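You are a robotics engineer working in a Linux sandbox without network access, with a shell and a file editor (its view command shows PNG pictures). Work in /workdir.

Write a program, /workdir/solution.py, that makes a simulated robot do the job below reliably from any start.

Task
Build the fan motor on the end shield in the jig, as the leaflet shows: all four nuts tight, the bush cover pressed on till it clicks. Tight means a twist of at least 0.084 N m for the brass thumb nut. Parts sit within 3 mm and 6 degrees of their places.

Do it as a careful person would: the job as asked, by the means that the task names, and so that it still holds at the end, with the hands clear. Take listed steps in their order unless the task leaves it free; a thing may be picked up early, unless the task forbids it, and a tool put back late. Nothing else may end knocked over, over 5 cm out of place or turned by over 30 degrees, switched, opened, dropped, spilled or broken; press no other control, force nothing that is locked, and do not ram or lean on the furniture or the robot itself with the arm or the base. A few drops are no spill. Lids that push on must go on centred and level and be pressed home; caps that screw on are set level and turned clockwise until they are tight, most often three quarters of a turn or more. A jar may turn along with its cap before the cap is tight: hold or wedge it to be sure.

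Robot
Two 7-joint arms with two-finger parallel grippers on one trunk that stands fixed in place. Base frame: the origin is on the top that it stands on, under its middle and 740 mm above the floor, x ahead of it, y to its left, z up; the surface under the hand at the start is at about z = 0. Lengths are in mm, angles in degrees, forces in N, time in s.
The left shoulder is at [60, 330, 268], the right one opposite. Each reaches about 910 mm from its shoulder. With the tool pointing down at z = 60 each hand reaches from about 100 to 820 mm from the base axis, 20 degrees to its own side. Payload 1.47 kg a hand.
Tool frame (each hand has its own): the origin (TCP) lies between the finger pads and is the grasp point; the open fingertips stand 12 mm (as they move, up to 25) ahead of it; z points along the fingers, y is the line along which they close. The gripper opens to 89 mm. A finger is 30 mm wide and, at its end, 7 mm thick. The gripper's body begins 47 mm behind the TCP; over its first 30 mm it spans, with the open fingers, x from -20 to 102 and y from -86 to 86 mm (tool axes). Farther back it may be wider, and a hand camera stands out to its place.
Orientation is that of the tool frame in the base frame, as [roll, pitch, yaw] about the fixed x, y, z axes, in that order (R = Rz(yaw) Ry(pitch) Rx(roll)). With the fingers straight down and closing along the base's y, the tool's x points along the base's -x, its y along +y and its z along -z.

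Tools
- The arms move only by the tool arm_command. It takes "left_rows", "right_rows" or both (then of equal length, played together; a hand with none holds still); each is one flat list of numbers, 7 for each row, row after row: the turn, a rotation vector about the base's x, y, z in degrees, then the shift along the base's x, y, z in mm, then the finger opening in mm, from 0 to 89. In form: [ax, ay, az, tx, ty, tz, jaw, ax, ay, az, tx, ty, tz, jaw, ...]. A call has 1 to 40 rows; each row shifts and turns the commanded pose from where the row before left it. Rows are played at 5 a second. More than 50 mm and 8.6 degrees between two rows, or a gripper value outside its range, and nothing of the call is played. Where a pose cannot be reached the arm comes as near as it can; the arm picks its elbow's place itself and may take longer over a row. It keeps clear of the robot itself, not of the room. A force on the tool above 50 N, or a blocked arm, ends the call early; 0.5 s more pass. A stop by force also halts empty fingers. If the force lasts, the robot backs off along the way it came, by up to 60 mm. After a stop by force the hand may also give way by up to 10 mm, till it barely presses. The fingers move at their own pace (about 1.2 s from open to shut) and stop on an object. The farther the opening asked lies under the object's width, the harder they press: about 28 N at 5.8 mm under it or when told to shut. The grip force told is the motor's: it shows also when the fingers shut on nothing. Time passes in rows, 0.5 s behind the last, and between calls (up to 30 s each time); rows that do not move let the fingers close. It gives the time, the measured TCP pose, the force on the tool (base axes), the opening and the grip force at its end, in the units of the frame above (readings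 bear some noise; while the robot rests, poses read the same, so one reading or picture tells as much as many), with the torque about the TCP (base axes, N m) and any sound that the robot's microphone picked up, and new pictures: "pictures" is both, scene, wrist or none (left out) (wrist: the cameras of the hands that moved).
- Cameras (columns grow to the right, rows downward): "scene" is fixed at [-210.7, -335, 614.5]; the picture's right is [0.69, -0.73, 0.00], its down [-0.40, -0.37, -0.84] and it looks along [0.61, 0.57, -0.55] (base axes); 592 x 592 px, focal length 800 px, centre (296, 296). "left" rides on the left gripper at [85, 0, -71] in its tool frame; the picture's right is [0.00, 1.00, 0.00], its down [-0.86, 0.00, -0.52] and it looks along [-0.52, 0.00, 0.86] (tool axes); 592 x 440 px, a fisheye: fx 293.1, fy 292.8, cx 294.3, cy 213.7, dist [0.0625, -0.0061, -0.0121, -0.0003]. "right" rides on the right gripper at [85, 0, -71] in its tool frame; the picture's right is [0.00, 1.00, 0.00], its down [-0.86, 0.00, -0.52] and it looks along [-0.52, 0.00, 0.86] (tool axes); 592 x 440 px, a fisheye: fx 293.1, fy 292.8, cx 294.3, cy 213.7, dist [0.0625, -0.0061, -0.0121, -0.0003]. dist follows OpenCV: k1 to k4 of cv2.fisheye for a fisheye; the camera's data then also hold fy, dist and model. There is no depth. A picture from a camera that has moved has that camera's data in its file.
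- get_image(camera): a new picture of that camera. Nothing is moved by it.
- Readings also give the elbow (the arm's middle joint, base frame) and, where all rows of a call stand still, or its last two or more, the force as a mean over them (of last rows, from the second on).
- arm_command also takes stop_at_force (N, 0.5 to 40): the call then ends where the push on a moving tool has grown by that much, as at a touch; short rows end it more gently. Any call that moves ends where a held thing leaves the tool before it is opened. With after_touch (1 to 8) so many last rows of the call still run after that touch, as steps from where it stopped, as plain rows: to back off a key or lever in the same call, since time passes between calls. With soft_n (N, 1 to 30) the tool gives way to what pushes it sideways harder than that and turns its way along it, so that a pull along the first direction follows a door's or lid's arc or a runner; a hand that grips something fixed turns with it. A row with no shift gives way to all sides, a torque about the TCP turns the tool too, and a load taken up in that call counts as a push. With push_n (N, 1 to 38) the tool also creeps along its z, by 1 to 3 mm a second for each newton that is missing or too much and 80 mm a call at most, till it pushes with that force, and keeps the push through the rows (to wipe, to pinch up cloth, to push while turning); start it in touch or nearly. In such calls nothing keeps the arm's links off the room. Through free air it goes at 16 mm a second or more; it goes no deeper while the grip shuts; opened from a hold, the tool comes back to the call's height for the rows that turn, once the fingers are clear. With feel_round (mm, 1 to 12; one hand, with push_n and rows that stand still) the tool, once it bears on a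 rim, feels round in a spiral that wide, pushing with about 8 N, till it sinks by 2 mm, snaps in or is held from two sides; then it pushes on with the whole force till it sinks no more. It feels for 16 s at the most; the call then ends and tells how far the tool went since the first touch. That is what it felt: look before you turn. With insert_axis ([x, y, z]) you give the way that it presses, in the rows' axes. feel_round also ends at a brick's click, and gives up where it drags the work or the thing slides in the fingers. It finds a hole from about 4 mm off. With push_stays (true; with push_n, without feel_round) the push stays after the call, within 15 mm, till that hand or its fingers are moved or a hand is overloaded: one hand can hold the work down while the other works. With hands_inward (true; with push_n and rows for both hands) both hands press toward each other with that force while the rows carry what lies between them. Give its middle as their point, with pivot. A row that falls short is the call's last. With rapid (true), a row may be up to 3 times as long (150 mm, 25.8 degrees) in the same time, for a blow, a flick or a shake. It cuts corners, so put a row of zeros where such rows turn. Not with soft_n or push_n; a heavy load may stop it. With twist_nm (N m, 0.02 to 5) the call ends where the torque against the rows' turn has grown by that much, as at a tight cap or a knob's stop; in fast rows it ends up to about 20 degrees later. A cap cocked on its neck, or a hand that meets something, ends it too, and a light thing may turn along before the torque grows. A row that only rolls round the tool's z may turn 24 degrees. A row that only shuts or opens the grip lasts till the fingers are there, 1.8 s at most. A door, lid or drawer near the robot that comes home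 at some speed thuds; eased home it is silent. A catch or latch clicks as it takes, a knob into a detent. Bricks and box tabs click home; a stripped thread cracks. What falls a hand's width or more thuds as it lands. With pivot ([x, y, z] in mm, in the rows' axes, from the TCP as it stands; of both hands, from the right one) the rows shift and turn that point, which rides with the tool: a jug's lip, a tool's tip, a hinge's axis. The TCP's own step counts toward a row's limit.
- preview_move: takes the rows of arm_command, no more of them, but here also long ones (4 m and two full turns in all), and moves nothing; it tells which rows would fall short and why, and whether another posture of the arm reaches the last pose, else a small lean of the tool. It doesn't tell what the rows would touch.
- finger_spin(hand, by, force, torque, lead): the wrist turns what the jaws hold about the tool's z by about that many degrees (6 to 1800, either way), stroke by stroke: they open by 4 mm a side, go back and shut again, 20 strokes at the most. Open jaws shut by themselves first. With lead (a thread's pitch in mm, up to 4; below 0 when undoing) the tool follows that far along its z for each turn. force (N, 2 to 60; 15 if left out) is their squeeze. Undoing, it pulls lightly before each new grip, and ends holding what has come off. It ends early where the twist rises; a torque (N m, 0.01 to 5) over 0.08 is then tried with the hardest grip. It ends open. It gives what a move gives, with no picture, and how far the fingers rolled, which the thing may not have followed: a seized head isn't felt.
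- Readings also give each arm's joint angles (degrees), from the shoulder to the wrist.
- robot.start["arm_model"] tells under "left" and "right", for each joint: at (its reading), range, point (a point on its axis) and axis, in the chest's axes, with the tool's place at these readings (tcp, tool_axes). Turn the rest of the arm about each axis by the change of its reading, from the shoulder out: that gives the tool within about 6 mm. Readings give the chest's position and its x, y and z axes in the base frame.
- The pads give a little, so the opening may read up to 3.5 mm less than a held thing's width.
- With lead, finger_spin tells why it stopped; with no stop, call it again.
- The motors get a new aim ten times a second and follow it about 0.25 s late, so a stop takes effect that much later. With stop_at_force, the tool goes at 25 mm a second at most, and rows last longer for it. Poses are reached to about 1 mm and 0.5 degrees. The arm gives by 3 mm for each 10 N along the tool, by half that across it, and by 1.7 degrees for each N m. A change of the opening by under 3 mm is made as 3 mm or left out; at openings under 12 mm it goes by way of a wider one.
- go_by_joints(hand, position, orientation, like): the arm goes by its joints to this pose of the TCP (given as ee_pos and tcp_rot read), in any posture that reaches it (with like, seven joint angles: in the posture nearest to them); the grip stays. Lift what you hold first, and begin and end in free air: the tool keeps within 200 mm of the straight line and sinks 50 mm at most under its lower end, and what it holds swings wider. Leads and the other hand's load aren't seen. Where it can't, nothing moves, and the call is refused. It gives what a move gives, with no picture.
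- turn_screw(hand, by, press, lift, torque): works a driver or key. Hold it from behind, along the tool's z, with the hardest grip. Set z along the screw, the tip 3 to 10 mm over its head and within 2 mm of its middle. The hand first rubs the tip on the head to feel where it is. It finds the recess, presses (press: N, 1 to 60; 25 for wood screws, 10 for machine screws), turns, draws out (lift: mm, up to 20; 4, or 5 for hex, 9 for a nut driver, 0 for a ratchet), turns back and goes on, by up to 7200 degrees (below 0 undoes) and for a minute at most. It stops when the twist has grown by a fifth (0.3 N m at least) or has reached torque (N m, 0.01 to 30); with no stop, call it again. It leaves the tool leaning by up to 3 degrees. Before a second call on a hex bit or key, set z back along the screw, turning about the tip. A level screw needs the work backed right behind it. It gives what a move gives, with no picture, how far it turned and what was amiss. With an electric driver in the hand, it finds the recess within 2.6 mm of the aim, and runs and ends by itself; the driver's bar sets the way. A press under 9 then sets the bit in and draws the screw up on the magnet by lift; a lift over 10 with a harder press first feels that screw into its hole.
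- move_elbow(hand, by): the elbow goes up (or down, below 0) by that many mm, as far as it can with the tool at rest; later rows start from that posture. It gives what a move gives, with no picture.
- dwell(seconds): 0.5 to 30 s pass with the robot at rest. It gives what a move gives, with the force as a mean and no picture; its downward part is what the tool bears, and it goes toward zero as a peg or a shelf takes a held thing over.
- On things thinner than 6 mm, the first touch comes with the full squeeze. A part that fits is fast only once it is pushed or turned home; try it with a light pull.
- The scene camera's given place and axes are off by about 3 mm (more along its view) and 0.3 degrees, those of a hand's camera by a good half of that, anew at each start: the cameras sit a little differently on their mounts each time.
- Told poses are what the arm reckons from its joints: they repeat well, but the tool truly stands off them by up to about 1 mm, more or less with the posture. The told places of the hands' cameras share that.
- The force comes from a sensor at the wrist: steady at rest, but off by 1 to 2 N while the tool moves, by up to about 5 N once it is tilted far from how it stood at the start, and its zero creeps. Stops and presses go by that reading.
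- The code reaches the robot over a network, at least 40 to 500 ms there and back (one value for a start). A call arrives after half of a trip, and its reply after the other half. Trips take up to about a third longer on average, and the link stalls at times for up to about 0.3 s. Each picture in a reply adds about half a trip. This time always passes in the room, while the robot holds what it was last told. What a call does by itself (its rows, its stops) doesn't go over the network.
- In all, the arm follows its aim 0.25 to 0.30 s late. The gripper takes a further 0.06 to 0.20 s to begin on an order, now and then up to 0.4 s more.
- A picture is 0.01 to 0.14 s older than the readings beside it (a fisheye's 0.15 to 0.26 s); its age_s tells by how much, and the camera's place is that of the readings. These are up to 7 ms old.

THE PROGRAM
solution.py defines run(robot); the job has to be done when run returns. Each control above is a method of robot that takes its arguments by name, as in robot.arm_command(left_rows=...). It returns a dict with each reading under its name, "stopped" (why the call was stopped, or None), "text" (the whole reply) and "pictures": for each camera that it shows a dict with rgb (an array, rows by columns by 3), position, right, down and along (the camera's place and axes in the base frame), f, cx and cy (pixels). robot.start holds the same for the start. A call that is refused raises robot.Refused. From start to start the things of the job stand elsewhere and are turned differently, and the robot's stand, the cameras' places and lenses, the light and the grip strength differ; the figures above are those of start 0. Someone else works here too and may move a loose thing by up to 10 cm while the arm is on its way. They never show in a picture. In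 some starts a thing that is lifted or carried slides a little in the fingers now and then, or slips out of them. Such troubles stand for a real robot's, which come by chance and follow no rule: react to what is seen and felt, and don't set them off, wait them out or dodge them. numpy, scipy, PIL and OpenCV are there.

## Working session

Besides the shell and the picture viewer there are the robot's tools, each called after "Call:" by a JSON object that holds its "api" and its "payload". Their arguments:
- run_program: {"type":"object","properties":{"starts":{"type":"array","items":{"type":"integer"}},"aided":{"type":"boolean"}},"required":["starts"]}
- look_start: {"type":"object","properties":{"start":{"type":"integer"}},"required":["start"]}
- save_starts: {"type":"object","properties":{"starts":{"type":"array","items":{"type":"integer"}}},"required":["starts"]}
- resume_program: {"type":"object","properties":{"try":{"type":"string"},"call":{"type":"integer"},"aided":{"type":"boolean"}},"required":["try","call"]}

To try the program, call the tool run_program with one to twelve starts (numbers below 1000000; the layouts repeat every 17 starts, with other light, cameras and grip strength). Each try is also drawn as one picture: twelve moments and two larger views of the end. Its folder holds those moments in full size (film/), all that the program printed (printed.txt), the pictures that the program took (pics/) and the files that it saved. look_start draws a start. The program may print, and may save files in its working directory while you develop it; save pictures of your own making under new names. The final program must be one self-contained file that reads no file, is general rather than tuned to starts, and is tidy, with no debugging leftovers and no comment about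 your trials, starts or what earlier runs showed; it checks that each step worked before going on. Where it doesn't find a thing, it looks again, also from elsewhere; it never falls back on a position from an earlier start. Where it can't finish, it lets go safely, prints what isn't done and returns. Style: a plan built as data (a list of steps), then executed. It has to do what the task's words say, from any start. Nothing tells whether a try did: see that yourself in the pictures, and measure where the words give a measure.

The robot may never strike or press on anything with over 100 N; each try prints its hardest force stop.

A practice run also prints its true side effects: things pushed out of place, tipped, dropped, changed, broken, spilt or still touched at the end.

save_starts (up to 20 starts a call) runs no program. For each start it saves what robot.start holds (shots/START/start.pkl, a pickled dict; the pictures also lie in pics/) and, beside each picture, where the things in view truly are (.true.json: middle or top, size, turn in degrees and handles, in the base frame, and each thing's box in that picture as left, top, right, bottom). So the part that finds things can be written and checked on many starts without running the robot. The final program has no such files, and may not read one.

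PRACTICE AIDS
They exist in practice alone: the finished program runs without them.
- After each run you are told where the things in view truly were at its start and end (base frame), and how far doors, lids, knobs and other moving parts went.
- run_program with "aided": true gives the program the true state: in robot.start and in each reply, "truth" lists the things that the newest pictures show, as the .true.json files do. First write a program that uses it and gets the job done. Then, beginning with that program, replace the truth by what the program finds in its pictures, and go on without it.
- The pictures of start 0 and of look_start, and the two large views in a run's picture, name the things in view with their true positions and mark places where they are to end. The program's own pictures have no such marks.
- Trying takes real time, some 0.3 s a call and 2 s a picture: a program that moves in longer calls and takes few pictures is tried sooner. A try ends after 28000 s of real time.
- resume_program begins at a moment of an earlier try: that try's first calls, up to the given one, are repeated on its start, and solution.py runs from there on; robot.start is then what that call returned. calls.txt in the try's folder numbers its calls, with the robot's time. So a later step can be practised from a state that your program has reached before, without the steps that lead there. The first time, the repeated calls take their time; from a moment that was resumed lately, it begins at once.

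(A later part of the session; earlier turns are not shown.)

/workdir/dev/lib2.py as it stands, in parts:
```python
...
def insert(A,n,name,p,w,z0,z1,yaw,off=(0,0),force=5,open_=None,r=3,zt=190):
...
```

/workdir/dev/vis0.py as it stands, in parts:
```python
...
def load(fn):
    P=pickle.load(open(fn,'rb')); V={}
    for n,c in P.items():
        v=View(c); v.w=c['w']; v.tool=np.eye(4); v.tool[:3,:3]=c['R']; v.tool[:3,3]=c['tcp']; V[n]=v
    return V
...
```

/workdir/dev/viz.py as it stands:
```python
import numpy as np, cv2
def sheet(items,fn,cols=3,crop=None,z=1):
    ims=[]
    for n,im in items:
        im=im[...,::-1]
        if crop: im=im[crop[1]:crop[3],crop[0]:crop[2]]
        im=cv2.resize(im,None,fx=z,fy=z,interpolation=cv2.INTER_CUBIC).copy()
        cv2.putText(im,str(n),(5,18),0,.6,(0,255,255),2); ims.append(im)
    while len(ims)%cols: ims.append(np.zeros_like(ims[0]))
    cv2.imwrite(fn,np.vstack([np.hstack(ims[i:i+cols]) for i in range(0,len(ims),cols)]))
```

Call:
{"api": "run_program", "payload": {"starts": [23,24,25,26,27,28,29,30,31,32,33,38], "aided": true}}

```text
start 23: the program ran to its end; ended at 163 s after 62 calls; force stops 0; side effects: none; picture: runs/013_start23/film.png
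truly, at the start (base frame, mm): bronze bush middle [246.0, 181.0, 7.0], turned 135.0 degrees; felt oil ring middle [320.0, 339.0, 23.0], turned -90.0 degrees; bronze bush middle [-37.0, 288.0, 7.0], turned -179.0 degrees; felt oil ring middle [320.0, 284.0, 23.0], turned -90.0 degrees; wound stator middle [287.0, 442.0, 21.0], turned -37.0 degrees; cage rotor middle [-4.0, 102.0, 50.0], turned 7.0 degrees; blue spacer middle [203.0, 186.0, 6.0], turned -71.0 degrees; red fibre washer middle [320.0, 229.0, 22.0], turned -90.0 degrees; front end shield middle [129.0, -58.0, 13.0], turned -83.0 degrees; white shaft collar middle [333.0, -43.0, 8.0], turned 19.0 degrees; box capacitor middle [58.0, 89.0, 16.0], turned 138.0 degrees; brass thumb nut middle [165.0, -322.0, 7.0], turned 144.0 degrees; brass thumb nut middle [287.0, -161.0, 7.0], turned 94.0 degrees; brass thumb nut middle [150.0, 189.0, 7.0], turned 145.0 degrees; brass thumb nut middle [245.0, -139.0, 7.0], turned -129.0 degrees; black bush cover middle [398.0, -236.0, 8.0], turned -165.0 degrees
truly, at the end (base frame, mm): bronze bush middle [246.0, 181.0, 7.0], turned 135.0 degrees; felt oil ring middle [320.0, 339.0, 23.0], turned -90.0 degrees; bronze bush middle [-37.0, 288.0, 7.0], turned -179.0 degrees; felt oil ring middle [320.0, 284.0, 23.0], turned -90.0 degrees; wound stator middle [287.0, 442.0, 21.0], turned -37.0 degrees; cage rotor middle [-4.0, 102.0, 50.0], turned 7.0 degrees; blue spacer middle [203.0, 186.0, 6.0], turned -71.0 degrees; red fibre washer middle [320.0, 229.0, 22.0], turned -90.0 degrees; front end shield middle [129.0, -58.0, 13.0], turned -83.0 degrees; white shaft collar middle [333.0, -43.0, 8.0], turned 19.0 degrees; box capacitor middle [58.0, 89.0, 16.0],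 turned 138.0 degrees; brass thumb nut middle [165.0, -322.0, 7.0], turned 144.0 degrees; brass thumb nut middle [287.0, -161.0, 7.0], turned 94.0 degrees; brass thumb nut middle [150.0, 189.0, 7.0], turned 145.0 degrees; brass thumb nut middle [245.0, -139.0, 7.0], turned -129.0 degrees; black bush cover middle [398.0, -236.0, 8.0], turned -165.0 degrees

start 24: the program ran to its end; ended at 195 s after 74 calls; force stops 0; side effects: none; picture: runs/013_start24/film.png
truly, at the start (base frame, mm): bronze bush middle [246.0, 417.0, 7.0], turned 166.0 degrees; felt oil ring middle [420.0, 439.0, 23.0], turned -90.0 degrees; bronze bush middle [268.0, 9.0, 7.0], turned 23.0 degrees; felt oil ring middle [420.0, 384.0, 23.0], turned -90.0 degrees; wound stator middle [427.0, 62.0, 21.0], turned -81.0 degrees; cage rotor middle [289.0, 375.0, 50.0], turned 83.0 degrees; blue spacer middle [438.0, 536.0, 6.0], turned 16.0 degrees; red fibre washer middle [420.0, 329.0, 22.0], turned -90.0 degrees; front end shield middle [203.0, 264.0, 13.0], turned -100.0 degrees; white shaft collar middle [317.0, -34.0, 8.0], turned 126.0 degrees; box capacitor middle [370.0, -11.0, 16.0], turned -77.0 degrees; brass thumb nut middle [400.0, 203.0, 7.0], turned 30.0 degrees; brass thumb nut middle [199.0, -216.0, 7.0], turned 101.0 degrees; brass thumb nut middle [537.0, -90.0, 7.0], turned -115.0 degrees; brass thumb nut middle [217.0, 37.0, 7.0], turned -149.0 degrees; black bush cover middle [155.0, 189.0, 8.0], turned 25.0 degrees
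truly, at the end (base frame, mm): bronze bush middle [246.0, 417.0, 7.0], turned 166.0 degrees; felt oil ring middle [420.0, 439.0, 23.0], turned -90.0 degrees; bronze bush middle [342.0, 45.0, 7.0], turned 22.0 degrees; felt oil ring middle [420.0, 384.0, 23.0], turned -90.0 degrees; wound stator middle [427.0, 62.0, 21.0], turned -81.0 degrees; cage rotor middle [289.0, 375.0, 50.0], turned 83.0 degrees; blue spacer middle [438.0, 536.0, 6.0], turned 16.0 degrees; red fibre washer middle [420.0, 329.0, 22.0], turned -90.0 degrees; front end shield middle [203.0, 264.0, 13.0], turned -100.0 degrees; white shaft collar middle [317.0, -34.0, 8.0], turned 126.0 degrees; box capacitor middle [370.0, -11.0, 16.0], turned -77.0 degrees; brass thumb nut middle [400.0, 203.0, 7.0], turned 30.0 degrees; brass thumb nut middle [199.0, -216.0, 7.0], turned 101.0 degrees; brass thumb nut middle [537.0, -90.0, 7.0], turned -115.0 degrees; brass thumb nut middle [217.0, 37.0, 7.0], turned -149.0 degrees; black bush cover middle [155.0, 189.0, 8.0], turned 25.0 degrees

start 25: the program ran to its end; ended at 188 s after 64 calls; force stops 0; side effects: none; picture: runs/013_start25/film.png
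truly, at the start (base frame, mm): bronze bush middle [565.0, 163.0, 7.0], turned 138.0 degrees; felt oil ring middle [607.0, 296.0, 23.0], turned -135.0 degrees; bronze bush middle [476.0, 263.0, 7.0], turned -154.0 degrees; felt oil ring middle [569.0, 257.0, 23.0], turned -135.0 degrees; wound stator middle [309.0, 362.0, 21.0], turned -53.0 degrees; cage rotor middle [416.0, 98.0, 50.0], turned -107.0 degrees; blue spacer middle [535.0, 299.0, 6.0], turned -13.0 degrees; red fibre washer middle [530.0, 218.0, 22.0], turned -135.0 degrees; front end shield middle [161.0, 270.0, 13.0], turned -78.0 degrees; white shaft collar middle [306.0, -152.0, 8.0], turned -108.0 degrees; box capacitor middle [254.0, 9.0, 16.0], turned -161.0 degrees; brass thumb nut middle [272.0, 278.0, 7.0], turned -178.0 degrees; brass thumb nut middle [418.0, 4.0, 7.0], turned -69.0 degrees; brass thumb nut middle [316.0, -64.0, 7.0], turned 110.0 degrees; brass thumb nut middle [202.0, 15.0, 7.0], turned 79.0 degrees; black bush cover middle [94.0, 85.0, 8.0], turned -5.0 degrees
truly, at the end (base frame, mm): bronze bush middle [565.0, 163.0, 7.0], turned 138.0 degrees; felt oil ring middle [607.0, 296.0, 23.0], turned -135.0 degrees; bronze bush middle [476.0, 263.0, 7.0], turned -154.0 degrees; felt oil ring middle [569.0, 257.0, 23.0], turned -135.0 degrees; wound stator middle [309.0, 362.0, 21.0], turned -53.0 degrees; cage rotor middle [416.0, 98.0, 50.0], turned -107.0 degrees; blue spacer middle [535.0, 299.0, 6.0], turned -13.0 degrees; red fibre washer middle [530.0, 218.0, 22.0], turned -135.0 degrees; front end shield middle [161.0, 270.0, 13.0], turned -78.0 degrees; white shaft collar middle [306.0, -152.0, 8.0], turned -108.0 degrees; box capacitor middle [254.0, 9.0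, 16.0], turned -161.0 degrees; brass thumb nut middle [272.0, 278.0, 7.0], turned -178.0 degrees; brass thumb nut middle [418.0, 4.0, 7.0], turned -69.0 degrees; brass thumb nut middle [316.0, -64.0, 7.0], turned 110.0 degrees; brass thumb nut middle [202.0, 15.0, 7.0], turned 79.0 degrees; black bush cover middle [94.0, 85.0, 8.0], turned -5.0 degrees

start 26: the program ran to its end; ended at 178 s after 68 calls; force stops 0; side effects: none; picture: runs/013_start26/film.png
truly, at the start (base frame, mm): bronze bush middle [202.0, 56.0, 7.0], turned 166.0 degrees; felt oil ring middle [420.0, 339.0, 23.0], turned -90.0 degrees; bronze bush middle [355.0, 173.0, 7.0], turned -159.0 degrees; felt oil ring middle [421.0, 284.0, 23.0], turned -71.0 degrees; wound stator middle [134.0, 167.0, 21.0], turned 43.0 degrees; cage rotor middle [404.0, 268.0, 15.0], turned 53.0 degrees; blue spacer middle [459.0, 311.0, 6.0], turned 149.0 degrees; red fibre washer middle [420.0, 229.0, 22.0], turned -90.0 degrees; front end shield middle [213.0, -58.0, 13.0], turned -96.0 degrees; white shaft collar middle [455.0, -303.0, 8.0], turned 147.0 degrees; box capacitor middle [439.0, 61.0, 16.0], turned 21.0 degrees; brass thumb nut middle [345.0, -131.0, 7.0], turned -3.0 degrees; brass thumb nut middle [457.0, -45.0, 7.0], turned 23.0 degrees; brass thumb nut middle [411.0, 107.0, 7.0], turned 11.0 degrees; brass thumb nut middle [398.0, -151.0, 7.0], turned -12.0 degrees; black bush cover middle [386.0, -246.0, 8.0], turned -145.0 degrees
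truly, at the end (base frame, mm): bronze bush middle [202.0, 56.0, 7.0], turned 166.0 degrees; felt oil ring middle [420.0, 339.0, 23.0], turned -90.0 degrees; bronze bush middle [355.0, 173.0, 7.0], turned -159.0 degrees; felt oil ring middle [421.0, 284.0, 23.0], turned -71.0 degrees; wound stator middle [134.0, 167.0, 21.0], turned 43.0 degrees; cage rotor middle [404.0, 268.0, 15.0], turned 53.0 degrees; blue spacer middle [459.0, 311.0, 6.0], turned 149.0 degrees; red fibre washer middle [420.0, 229.0, 22.0], turned -90.0 degrees; front end shield middle [213.0, -58.0, 13.0], turned -96.0 degrees; white shaft collar middle [455.0, -303.0, 8.0], turned 147.0 degrees; box capacitor middle [439.0, 61.0, 16.0], turned 21.0 degrees; brass thumb nut middle [345.0, -131.0, 7.0], turned -3.0 degrees; brass thumb nut middle [457.0, -45.0, 7.0], turned 23.0 degrees; brass thumb nut middle [411.0, 107.0, 7.0], turned 11.0 degrees; brass thumb nut middle [398.0, -151.0, 7.0], turned -12.0 degrees; black bush cover middle [386.0, -246.0, 8.0], turned -145.0 degrees

start 27: the program ran to its end; ended at 186 s after 71 calls; force stops 0; side effects: none; picture: runs/013_start27/film.png
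truly, at the start (base frame, mm): bronze bush middle [258.0, 213.0, 7.0], turned 141.0 degrees; felt oil ring middle [370.0, 389.0, 23.0], turned -90.0 degrees; bronze bush middle [425.0, 495.0, 7.0], turned 166.0 degrees; felt oil ring middle [370.0, 334.0, 23.0], turned -90.0 degrees; wound stator middle [302.0, 289.0, 21.0], turned 6.0 degrees; cage rotor middle [406.0, 71.0, 15.0], turned -88.0 degrees; blue spacer middle [156.0, 164.0, 6.0], turned 138.0 degrees; red fibre washer middle [370.0, 279.0, 22.0], turned -90.0 degrees; front end shield middle [194.0, -53.0, 13.0], turned -34.0 degrees; white shaft collar middle [112.0, 151.0, 8.0], turned -64.0 degrees; box capacitor middle [271.0, -23.0, 16.0], turned 17.0 degrees; brass thumb nut middle [314.0, -41.0, 7.0], turned -113.0 degrees; brass thumb nut middle [67.0, 105.0, 7.0], turned -117.0 degrees; brass thumb nut middle [357.0, 120.0, 7.0], turned -170.0 degrees; brass thumb nut middle [433.0, -17.0, 7.0], turned 124.0 degrees; black bush cover middle [384.0, -170.0, 8.0], turned -140.0 degrees
truly, at the end (base frame, mm): bronze bush middle [258.0, 213.0, 7.0], turned 141.0 degrees; felt oil ring middle [370.0, 389.0, 23.0], turned -90.0 degrees; bronze bush middle [425.0, 495.0, 7.0], turned 166.0 degrees; felt oil ring middle [370.0, 334.0, 23.0], turned -90.0 degrees; wound stator middle [302.0, 289.0, 21.0], turned 6.0 degrees; cage rotor middle [406.0, 71.0, 15.0], turned -88.0 degrees; blue spacer middle [156.0, 164.0, 6.0], turned 138.0 degrees; red fibre washer middle [370.0, 279.0, 22.0], turned -90.0 degrees; front end shield middle [194.0, -53.0, 13.0], turned -34.0 degrees; white shaft collar middle [112.0, 151.0, 8.0], turned -64.0 degrees; box capacitor middle [271.0, -23.0, 16.0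], turned 17.0 degrees; brass thumb nut middle [314.0, -41.0, 7.0], turned -113.0 degrees; brass thumb nut middle [67.0, 105.0, 7.0], turned -117.0 degrees; brass thumb nut middle [357.0, 120.0, 7.0], turned -170.0 degrees; brass thumb nut middle [433.0, -17.0, 7.0], turned 124.0 degrees; black bush cover middle [384.0, -170.0, 8.0], turned -140.0 degrees

start 28: the program ran to its end; ended at 212 s after 76 calls; force stops 0; side effects: none; picture: runs/013_start28/film.png
truly, at the start (base frame, mm): bronze bush middle [422.0, 437.0, 7.0], turned -122.0 degrees; felt oil ring middle [607.0, 296.0, 23.0], turned -135.0 degrees; bronze bush middle [467.0, 262.0, 7.0], turned 128.0 degrees; felt oil ring middle [569.0, 257.0, 23.0], turned -135.0 degrees; wound stator middle [364.0, 394.0, 21.0], turned -122.0 degrees; cage rotor middle [307.0, 329.0, 50.0], turned 155.0 degrees; blue spacer middle [277.0, 94.0, 6.0], turned -139.0 degrees; red fibre washer middle [530.0, 218.0, 22.0], turned -135.0 degrees; front end shield middle [245.0, -11.0, 13.0], turned -89.0 degrees; white shaft collar middle [200.0, -79.0, 8.0], turned -126.0 degrees; box capacitor middle [108.0, 46.0, 16.0], turned 52.0 degrees; brass thumb nut middle [376.0, 60.0, 7.0], turned -73.0 degrees; brass thumb nut middle [283.0, 53.0, 7.0], turned -169.0 degrees; brass thumb nut middle [436.0, 206.0, 7.0], turned 58.0 degrees; brass thumb nut middle [114.0, -95.0, 7.0], turned 122.0 degrees; black bush cover middle [185.0, 204.0, 8.0], turned 23.0 degrees
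truly, at the end (base frame, mm): bronze bush middle [422.0, 437.0, 7.0], turned -122.0 degrees; felt oil ring middle [607.0, 296.0, 23.0], turned -135.0 degrees; bronze bush middle [467.0, 262.0, 7.0], turned 128.0 degrees; felt oil ring middle [569.0, 257.0, 23.0], turned -135.0 degrees; wound stator middle [364.0, 394.0, 21.0], turned -122.0 degrees; cage rotor middle [307.0, 329.0, 50.0], turned 155.0 degrees; blue spacer middle [277.0, 94.0, 6.0], turned -139.0 degrees; red fibre washer middle [530.0, 218.0, 22.0], turned -135.0 degrees; front end shield middle [245.0, -11.0, 13.0], turned -89.0 degrees; white shaft collar middle [200.0, -79.0, 8.0], turned -126.0 degrees; box capacitor middle [108.0, 46.0, 16.0], turned 52.0 degrees; brass thumb nut middle [376.0, 60.0, 7.0], turned -73.0 degrees; brass thumb nut middle [283.0, 53.0, 7.0], turned -169.0 degrees; brass thumb nut middle [436.0, 206.0, 7.0], turned 58.0 degrees; brass thumb nut middle [114.0, -95.0, 7.0], turned 122.0 degrees; black bush cover middle [185.0, 204.0, 8.0], turned 23.0 degrees

start 29: the program ran to its end; ended at 187 s after 71 calls; force stops 0; side effects: none; picture: runs/013_start29/film.png
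truly, at the start (base frame, mm): bronze bush middle [190.0, 250.0, 7.0], turned 83.0 degrees; felt oil ring middle [420.0, 339.0, 23.0], turned -90.0 degrees; bronze bush middle [369.0, 177.0, 7.0], turned 144.0 degrees; felt oil ring middle [420.0, 284.0, 23.0], turned -90.0 degrees; wound stator middle [194.0, 388.0, 21.0], turned 149.0 degrees; cage rotor middle [436.0, 63.0, 50.0], turned -82.0 degrees; blue spacer middle [310.0, 409.0, 6.0], turned -161.0 degrees; red fibre washer middle [420.0, 229.0, 22.0], turned -90.0 degrees; front end shield middle [185.0, 79.0, 13.0], turned -63.0 degrees; white shaft collar middle [458.0, -114.0, 8.0], turned 62.0 degrees; box capacitor middle [266.0, 234.0, 16.0], turned 142.0 degrees; brass thumb nut middle [293.0, -55.0, 7.0], turned 27.0 degrees; brass thumb nut middle [416.0, 129.0, 7.0], turned -5.0 degrees; brass thumb nut middle [485.0, -45.0, 7.0], turned -40.0 degrees; brass thumb nut middle [387.0, -201.0, 7.0], turned -165.0 degrees; black bush cover middle [251.0, -114.0, 8.0], turned 92.0 degrees
truly, at the end (base frame, mm): bronze bush middle [190.0, 250.0, 7.0], turned 83.0 degrees; felt oil ring middle [420.0, 339.0, 23.0], turned -90.0 degrees; bronze bush middle [369.0, 177.0, 7.0], turned 144.0 degrees; felt oil ring middle [420.0, 284.0, 23.0], turned -90.0 degrees; wound stator middle [194.0, 388.0, 21.0], turned 149.0 degrees; cage rotor middle [436.0, 63.0, 50.0], turned -82.0 degrees; blue spacer middle [310.0, 409.0, 6.0], turned -161.0 degrees; red fibre washer middle [420.0, 229.0, 22.0], turned -90.0 degrees; front end shield middle [185.0, 79.0, 13.0], turned -63.0 degrees; white shaft collar middle [458.0, -114.0, 8.0], turned 62.0 degrees; box capacitor middle [266.0, 234.0, 16.0],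 turned 142.0 degrees; brass thumb nut middle [293.0, -55.0, 7.0], turned 27.0 degrees; brass thumb nut middle [416.0, 129.0, 7.0], turned -5.0 degrees; brass thumb nut middle [485.0, -45.0, 7.0], turned -40.0 degrees; brass thumb nut middle [387.0, -201.0, 7.0], turned -165.0 degrees; black bush cover middle [251.0, -114.0, 8.0], turned 92.0 degrees

start 30: the program ran to its end; ended at 204 s after 74 calls; force stops 0; side effects: none; picture: runs/013_start30/film.png
truly, at the start (base frame, mm): bronze bush middle [266.0, -133.0, 7.0], turned -35.0 degrees; felt oil ring middle [369.0, 289.0, 23.0], turned -97.0 degrees; bronze bush middle [100.0, 256.0, 7.0], turned 40.0 degrees; felt oil ring middle [370.0, 234.0, 23.0], turned -90.0 degrees; wound stator middle [503.0, 302.0, 21.0], turned -174.0 degrees; cage rotor middle [217.0, 346.0, 50.0], turned -96.0 degrees; blue spacer middle [309.0, 180.0, 6.0], turned 159.0 degrees; red fibre washer middle [370.0, 179.0, 22.0], turned -90.0 degrees; front end shield middle [228.0, 181.0, 13.0], turned -114.0 degrees; white shaft collar middle [358.0, 4.0, 8.0], turned -91.0 degrees; box capacitor middle [212.0, -164.0, 16.0], turned -52.0 degrees; brass thumb nut middle [83.0, 177.0, 7.0], turned -58.0 degrees; brass thumb nut middle [281.0, -278.0, 7.0], turned -30.0 degrees; brass thumb nut middle [306.0, -203.0, 7.0], turned 135.0 degrees; brass thumb nut middle [220.0, 115.0, 7.0], turned 70.0 degrees; black bush cover middle [379.0, -361.0, 8.0], turned 72.0 degrees
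truly, at the end (base frame, mm): bronze bush middle [266.0, -133.0, 7.0], turned -35.0 degrees; felt oil ring middle [369.0, 289.0, 23.0], turned -97.0 degrees; bronze bush middle [100.0, 256.0, 7.0], turned 40.0 degrees; felt oil ring middle [370.0, 234.0, 23.0], turned -90.0 degrees; wound stator middle [503.0, 302.0, 21.0], turned -174.0 degrees; cage rotor middle [217.0, 346.0, 50.0], turned -96.0 degrees; blue spacer middle [281.0, 138.0, 6.0], turned 156.0 degrees; red fibre washer middle [370.0, 179.0, 22.0], turned -90.0 degrees; front end shield middle [228.0, 181.0, 13.0], turned -114.0 degrees; white shaft collar middle [358.0, 4.0, 8.0], turned -91.0 degrees; box capacitor middle [212.0, -164.0, 16.0], turned -52.0 degrees; brass thumb nut middle [83.0, 177.0, 7.0], turned -58.0 degrees; brass thumb nut middle [281.0, -278.0, 7.0], turned -30.0 degrees; brass thumb nut middle [306.0, -203.0, 7.0], turned 135.0 degrees; brass thumb nut middle [220.0, 115.0, 7.0], turned 70.0 degrees; black bush cover middle [379.0, -361.0, 8.0], turned 72.0 degrees

start 31: the program ran to its end; ended at 222 s after 73 calls; force stops 0; side effects: none; picture: runs/013_start31/film.png
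truly, at the start (base frame, mm): bronze bush middle [364.0, 326.0, 7.0], turned -151.0 degrees; felt oil ring middle [607.0, 297.0, 23.0], turned -135.0 degrees; bronze bush middle [419.0, 100.0, 7.0], turned 74.0 degrees; felt oil ring middle [568.0, 258.0, 23.0], turned -135.0 degrees; wound stator middle [211.0, 104.0, 21.0], turned -100.0 degrees; cage rotor middle [471.0, 419.0, 50.0], turned 71.0 degrees; blue spacer middle [419.0, 287.0, 6.0], turned 16.0 degrees; red fibre washer middle [530.0, 219.0, 22.0], turned -135.0 degrees; front end shield middle [164.0, -39.0, 13.0], turned 64.0 degrees; white shaft collar middle [311.0, 67.0, 8.0], turned 118.0 degrees; box capacitor middle [224.0, -138.0, 16.0], turned -79.0 degrees; brass thumb nut middle [206.0, 197.0, 7.0], turned 99.0 degrees; brass thumb nut middle [266.0, 355.0, 7.0], turned 101.0 degrees; brass thumb nut middle [304.0, -53.0, 7.0], turned -43.0 degrees; brass thumb nut middle [75.0, -26.0, 7.0], turned 88.0 degrees; black bush cover middle [130.0, 64.0, 8.0], turned 107.0 degrees
truly, at the end (base frame, mm): bronze bush middle [364.0, 326.0, 7.0], turned -151.0 degrees; felt oil ring middle [607.0, 297.0, 23.0], turned -135.0 degrees; bronze bush middle [419.0, 100.0, 7.0], turned 74.0 degrees; felt oil ring middle [568.0, 258.0, 23.0], turned -135.0 degrees; wound stator middle [211.0, 104.0, 21.0], turned -100.0 degrees; cage rotor middle [471.0, 419.0, 50.0], turned 71.0 degrees; blue spacer middle [419.0, 287.0, 6.0], turned 16.0 degrees; red fibre washer middle [530.0, 219.0, 22.0], turned -135.0 degrees; front end shield middle [164.0, -39.0, 13.0], turned 64.0 degrees; white shaft collar middle [311.0, 67.0, 8.0], turned 118.0 degrees; box capacitor middle [224.0, -138.0, 16.0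], turned -79.0 degrees; brass thumb nut middle [206.0, 197.0, 7.0], turned 99.0 degrees; brass thumb nut middle [266.0, 355.0, 7.0], turned 101.0 degrees; brass thumb nut middle [304.0, -53.0, 7.0], turned -43.0 degrees; brass thumb nut middle [75.0, -26.0, 7.0], turned 88.0 degrees; black bush cover middle [130.0, 64.0, 8.0], turned 107.0 degrees

start 32: the program ran to its end; ended at 156 s after 57 calls; force stops 0; side effects: none; picture: runs/013_start32/film.png
truly, at the start (base frame, mm): bronze bush middle [427.0, 383.0, 7.0], turned 66.0 degrees; felt oil ring middle [370.0, 589.0, 23.0], turned -90.0 degrees; bronze bush middle [157.0, 246.0, 7.0], turned -152.0 degrees; felt oil ring middle [370.0, 534.0, 23.0], turned -90.0 degrees; wound stator middle [28.0, 498.0, 21.0], turned 166.0 degrees; cage rotor middle [106.0, 502.0, 50.0], turned -50.0 degrees; blue spacer middle [403.0, 338.0, 6.0], turned -21.0 degrees; red fibre washer middle [370.0, 479.0, 22.0], turned -90.0 degrees; front end shield middle [181.0, -26.0, 13.0], turned -74.0 degrees; white shaft collar middle [327.0, 135.0, 8.0], turned 162.0 degrees; box capacitor middle [383.0, 77.0, 16.0], turned 141.0 degrees; brass thumb nut middle [162.0, 153.0, 7.0], turned 173.0 degrees; brass thumb nut middle [422.0, 2.0, 7.0], turned -46.0 degrees; brass thumb nut middle [221.0, 440.0, 7.0], turned -19.0 degrees; brass thumb nut middle [288.0, -29.0, 7.0], turned 63.0 degrees; black bush cover middle [270.0, 165.0, 8.0], turned 66.0 degrees
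truly, at the end (base frame, mm): bronze bush middle [427.0, 383.0, 7.0], turned 66.0 degrees; felt oil ring middle [370.0, 589.0, 23.0], turned -90.0 degrees; bronze bush middle [157.0, 246.0, 7.0], turned -152.0 degrees; felt oil ring middle [370.0, 534.0, 23.0], turned -90.0 degrees; wound stator middle [28.0, 498.0, 21.0], turned 166.0 degrees; cage rotor middle [106.0, 502.0, 50.0], turned -50.0 degrees; blue spacer middle [403.0, 338.0, 6.0], turned -21.0 degrees; red fibre washer middle [370.0, 479.0, 22.0], turned -90.0 degrees; front end shield middle [181.0, -26.0, 13.0], turned -74.0 degrees; white shaft collar middle [327.0, 135.0, 8.0], turned 162.0 degrees; box capacitor middle [383.0, 77.0, 16.0], turned 141.0 degrees; brass thumb nut middle [162.0, 153.0, 7.0], turned 173.0 degrees; brass thumb nut middle [422.0, 2.0, 7.0], turned -46.0 degrees; brass thumb nut middle [221.0, 440.0, 7.0], turned -19.0 degrees; brass thumb nut middle [288.0, -29.0, 7.0], turned 63.0 degrees; black bush cover middle [270.0, 165.0, 8.0], turned 66.0 degrees

start 33: the program ran to its end; ended at 178 s after 65 calls; force stops 0; side effects: none; picture: runs/013_start33/film.png
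truly, at the start (base frame, mm): bronze bush middle [182.0, 219.0, 7.0], turned 94.0 degrees; felt oil ring middle [420.0, 439.0, 23.0], turned -90.0 degrees; bronze bush middle [466.0, 83.0, 7.0], turned -78.0 degrees; felt oil ring middle [420.0, 384.0, 23.0], turned -90.0 degrees; wound stator middle [458.0, 226.0, 21.0], turned -16.0 degrees; cage rotor middle [232.0, 473.0, 50.0], turned 38.0 degrees; blue spacer middle [104.0, 212.0, 6.0], turned -78.0 degrees; red fibre washer middle [420.0, 329.0, 22.0], turned -90.0 degrees; front end shield middle [233.0, 321.0, 13.0], turned -21.0 degrees; white shaft collar middle [243.0, -6.0, 8.0], turned -98.0 degrees; box capacitor middle [356.0, 17.0, 16.0], turned -70.0 degrees; brass thumb nut middle [397.0, -28.0, 7.0], turned 28.0 degrees; brass thumb nut middle [217.0, 59.0, 7.0], turned 28.0 degrees; brass thumb nut middle [282.0, 54.0, 7.0], turned 116.0 degrees; brass thumb nut middle [125.0, 65.0, 7.0], turned -16.0 degrees; black bush cover middle [254.0, -205.0, 8.0], turned 73.0 degrees
truly, at the end (base frame, mm): bronze bush middle [182.0, 219.0, 7.0], turned 94.0 degrees; felt oil ring middle [420.0, 439.0, 23.0], turned -90.0 degrees; bronze bush middle [466.0, 83.0, 7.0], turned -78.0 degrees; felt oil ring middle [420.0, 384.0, 23.0], turned -90.0 degrees; wound stator middle [458.0, 226.0, 21.0], turned -16.0 degrees; cage rotor middle [232.0, 473.0, 50.0], turned 38.0 degrees; blue spacer middle [104.0, 212.0, 6.0], turned -78.0 degrees; red fibre washer middle [420.0, 329.0, 22.0], turned -90.0 degrees; front end shield middle [233.0, 321.0, 13.0], turned -21.0 degrees; white shaft collar middle [243.0, -6.0, 8.0], turned -98.0 degrees; box capacitor middle [356.0, 17.0, 16.0], turned -70.0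 degrees; brass thumb nut middle [397.0, -28.0, 7.0], turned 28.0 degrees; brass thumb nut middle [161.0, 133.0, 7.0], turned -50.0 degrees; brass thumb nut middle [282.0, 54.0, 7.0], turned 116.0 degrees; brass thumb nut middle [125.0, 65.0, 7.0], turned -16.0 degrees; black bush cover middle [254.0, -205.0, 8.0], turned 73.0 degrees

start 38: the program ran to its end; ended at 219 s after 82 calls; force stops 0; side effects: none; picture: runs/013_start38/film.png
truly, at the start (base frame, mm): bronze bush middle [273.0, -5.0, 7.0], turned -133.0 degrees; felt oil ring middle [607.0, 296.0, 23.0], turned -135.0 degrees; bronze bush middle [209.0, 166.0, 7.0], turned -156.0 degrees; felt oil ring middle [569.0, 257.0, 23.0], turned -135.0 degrees; wound stator middle [506.0, 472.0, 21.0], turned 52.0 degrees; cage rotor middle [420.0, 327.0, 16.0], turned 135.0 degrees; blue spacer middle [459.0, 154.0, 6.0], turned -65.0 degrees; red fibre washer middle [530.0, 218.0, 22.0], turned -135.0 degrees; front end shield middle [62.0, 179.0, 13.0], turned 89.0 degrees; white shaft collar middle [242.0, -52.0, 8.0], turned -75.0 degrees; box capacitor middle [198.0, 76.0, 16.0], turned -178.0 degrees; brass thumb nut middle [476.0, 252.0, 7.0], turned -118.0 degrees; brass thumb nut middle [234.0, 227.0, 7.0], turned -22.0 degrees; brass thumb nut middle [372.0, 298.0, 7.0], turned -13.0 degrees; brass thumb nut middle [168.0, -112.0, 7.0], turned -21.0 degrees; black bush cover middle [416.0, 115.0, 8.0], turned -31.0 degrees
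truly, at the end (base frame, mm): bronze bush middle [273.0, -5.0, 7.0], turned -133.0 degrees; felt oil ring middle [607.0, 296.0, 23.0], turned -135.0 degrees; bronze bush middle [209.0, 166.0, 7.0], turned -156.0 degrees; felt oil ring middle [569.0, 257.0, 23.0], turned -135.0 degrees; cage rotor middle [420.0, 327.0, 16.0], turned 135.0 degrees; blue spacer middle [459.0, 154.0, 6.0], turned -65.0 degrees; red fibre washer middle [530.0, 218.0, 22.0], turned -135.0 degrees; front end shield middle [62.0, 179.0, 13.0], turned 89.0 degrees; white shaft collar middle [242.0, -52.0, 8.0], turned -75.0 degrees; box capacitor middle [198.0, 76.0, 16.0], turned -178.0 degrees; brass thumb nut middle [476.0, 252.0, 7.0], turned -118.0 degrees; brass thumb nut middle [234.0, 227.0, 7.0], turned -22.0 degrees; brass thumb nut middle [372.0, 298.0, 7.0], turned -13.0 degrees; brass thumb nut middle [168.0, -112.0, 7.0], turned -21.0 degrees; black bush cover middle [416.0, 115.0, 8.0], turned -31.0 degrees; fan motor leaflet middle [489.0, -39.0, 133.0], turned -141.0 degrees
```

```bash
cd /workdir; tail -n 3 runs/013_start*/log.txt | grep -v '^$' | cut -c1-200; python - <<'E'
import pickle,sys,numpy as np
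sys.path.insert(0,'dev')
from viz import sheet
for s in (23,38,33):
    P=pickle.load(open(f'runs/013_start{s}/P.pkl','rb'))
    print(s,[ (n,c['of']['name'].split()[-1]) for n,c in P.items() if n[0]=='c'])
    print([t for n,c in P.items() if n[0] in 'lrc' for t in c['truth'] if 'leaflet' in t['name']][:2])
its=[]
for s in (23,24,25,26,27,28,29,30,31,32,33,38):
    P=pickle.load(open(f'runs/013_start{s}/P.pkl','rb'))
    for n,c in P.items():
        if n[0]=='c' and 'nut' in c['of']['name']:
            T=c['tool']; a=np.radians(c['of']['yaw']); op=T[:3,0]@[np.cos(a),np.sin(a),0]
            its.append((('O' if op>0 else 'C')+f'{s} z{T[2,3]:.0f}',c['rgb'][150:230,255:335]))
its.sort(key=lambda x:x[0])
sheet(its[:50],'dev/a.png',cols=10,z=2.2)
print(len(its))
E
```

```text
==> runs/013_start23/log.txt <==
real 168.5006139278412 162.7
==> runs/013_start24/log.txt <==
real 190.24221181869507 194.6
==> runs/013_start25/log.txt <==
real 178.77472186088562 188.2
==> runs/013_start26/log.txt <==
real 173.16858959197998 178.0
==> runs/013_start27/log.txt <==
real 188.6743335723877 186.3
==> runs/013_start28/log.txt <==
real 206.9134817123413 212.2
==> runs/013_start29/log.txt <==
real 182.48258543014526 187.0
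==> runs/013_start30/log.txt <==
real 197.87699842453003 204.3
==> runs/013_start31/log.txt <==
real 207.228168964386 221.8
==> runs/013_start32/log.txt <==
real 155.1086130142212 155.5
==> runs/013_start33/log.txt <==
real 171.57277941703796 178.1
==> runs/013_start38/log.txt <==
real 209.68386316299438 218.9
23 [('c0', 'bush'), ('c1', 'ring'), ('c2', 'ring'), ('c3', 'stator'), ('c4', 'spacer'), ('c5', 'washer'), ('c6', 'jig'), ('c7', 'jig'), ('c8', 'jig'), ('c9', 'collar'), ('c10', 'nut'), ('c11', 'nut'), ('c12', 'nut'), ('c13', 'jig'), ('c14', 'jig'), ('c15', 'jig')]
[{'name': 'fan motor leaflet', 'centre': [501.0, 158.0, 133.0], 'size': [420.0, 193.0, 265.0], 'yaw': -90.0, 'tilt': 0, 'foot_top_z': [0.0, 265.0]}, {'name': 'fan motor leaflet', 'centre': [501.0, 158.0, 133.0], 'size': [420.0, 193.0, 265.0], 'yaw': -90.0, 'tilt': 0, 'foot_top_z': [0.0, 265.0]}]
38 [('c0', 'ring'), ('c1', 'bush'), ('c2', 'ring'), ('c3', 'stator'), ('c4', 'rotor'), ('c5', 'spacer'), ('c6', 'washer'), ('c7', 'capacitor'), ('c8', 'nut'), ('c9', 'nut'), ('c10', 'nut'), ('c11', 'nut'), ('c12', 'cover'), ('c13', 'jig'), ('c14', 'jig'), ('c15', 'jig'), ('c16', 'bush'), ('c17', 'collar'), ('c18', 'nut'), ('c19', 'nut'), ('c20', 'jig'), ('c21', 'jig'), ('c22', 'jig')]
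[{'name': 'fan motor leaflet', 'centre': [489.0, -39.0, 133.0], 'size': [420.0, 193.0, 265.0], 'yaw': -141.0, 'tilt': 0, 'foot_top_z': [0.0, 265.0]}, {'name': 'fan motor leaflet', 'centre': [489.0, -39.0, 133.0], 'size': [420.0, 193.0, 265.0], 'yaw': -141.0, 'tilt': 0, 'foot_top_z': [0.0, 265.0]}]
33 [('c0', 'ring'), ('c1', 'ring'), ('c2', 'rotor'), ('c3', 'washer'), ('c4', 'capacitor'), ('c5', 'nut'), ('c6', 'nut'), ('c7', 'nut'), ('c8', 'jig'), ('c9', 'jig'), ('c10', 'jig'), ('c11', 'collar'), ('c12', 'nut'), ('c13', 'cover'), ('c14', 'jig'), ('c15', 'jig'), ('c16', 'jig')]
[]
49
```

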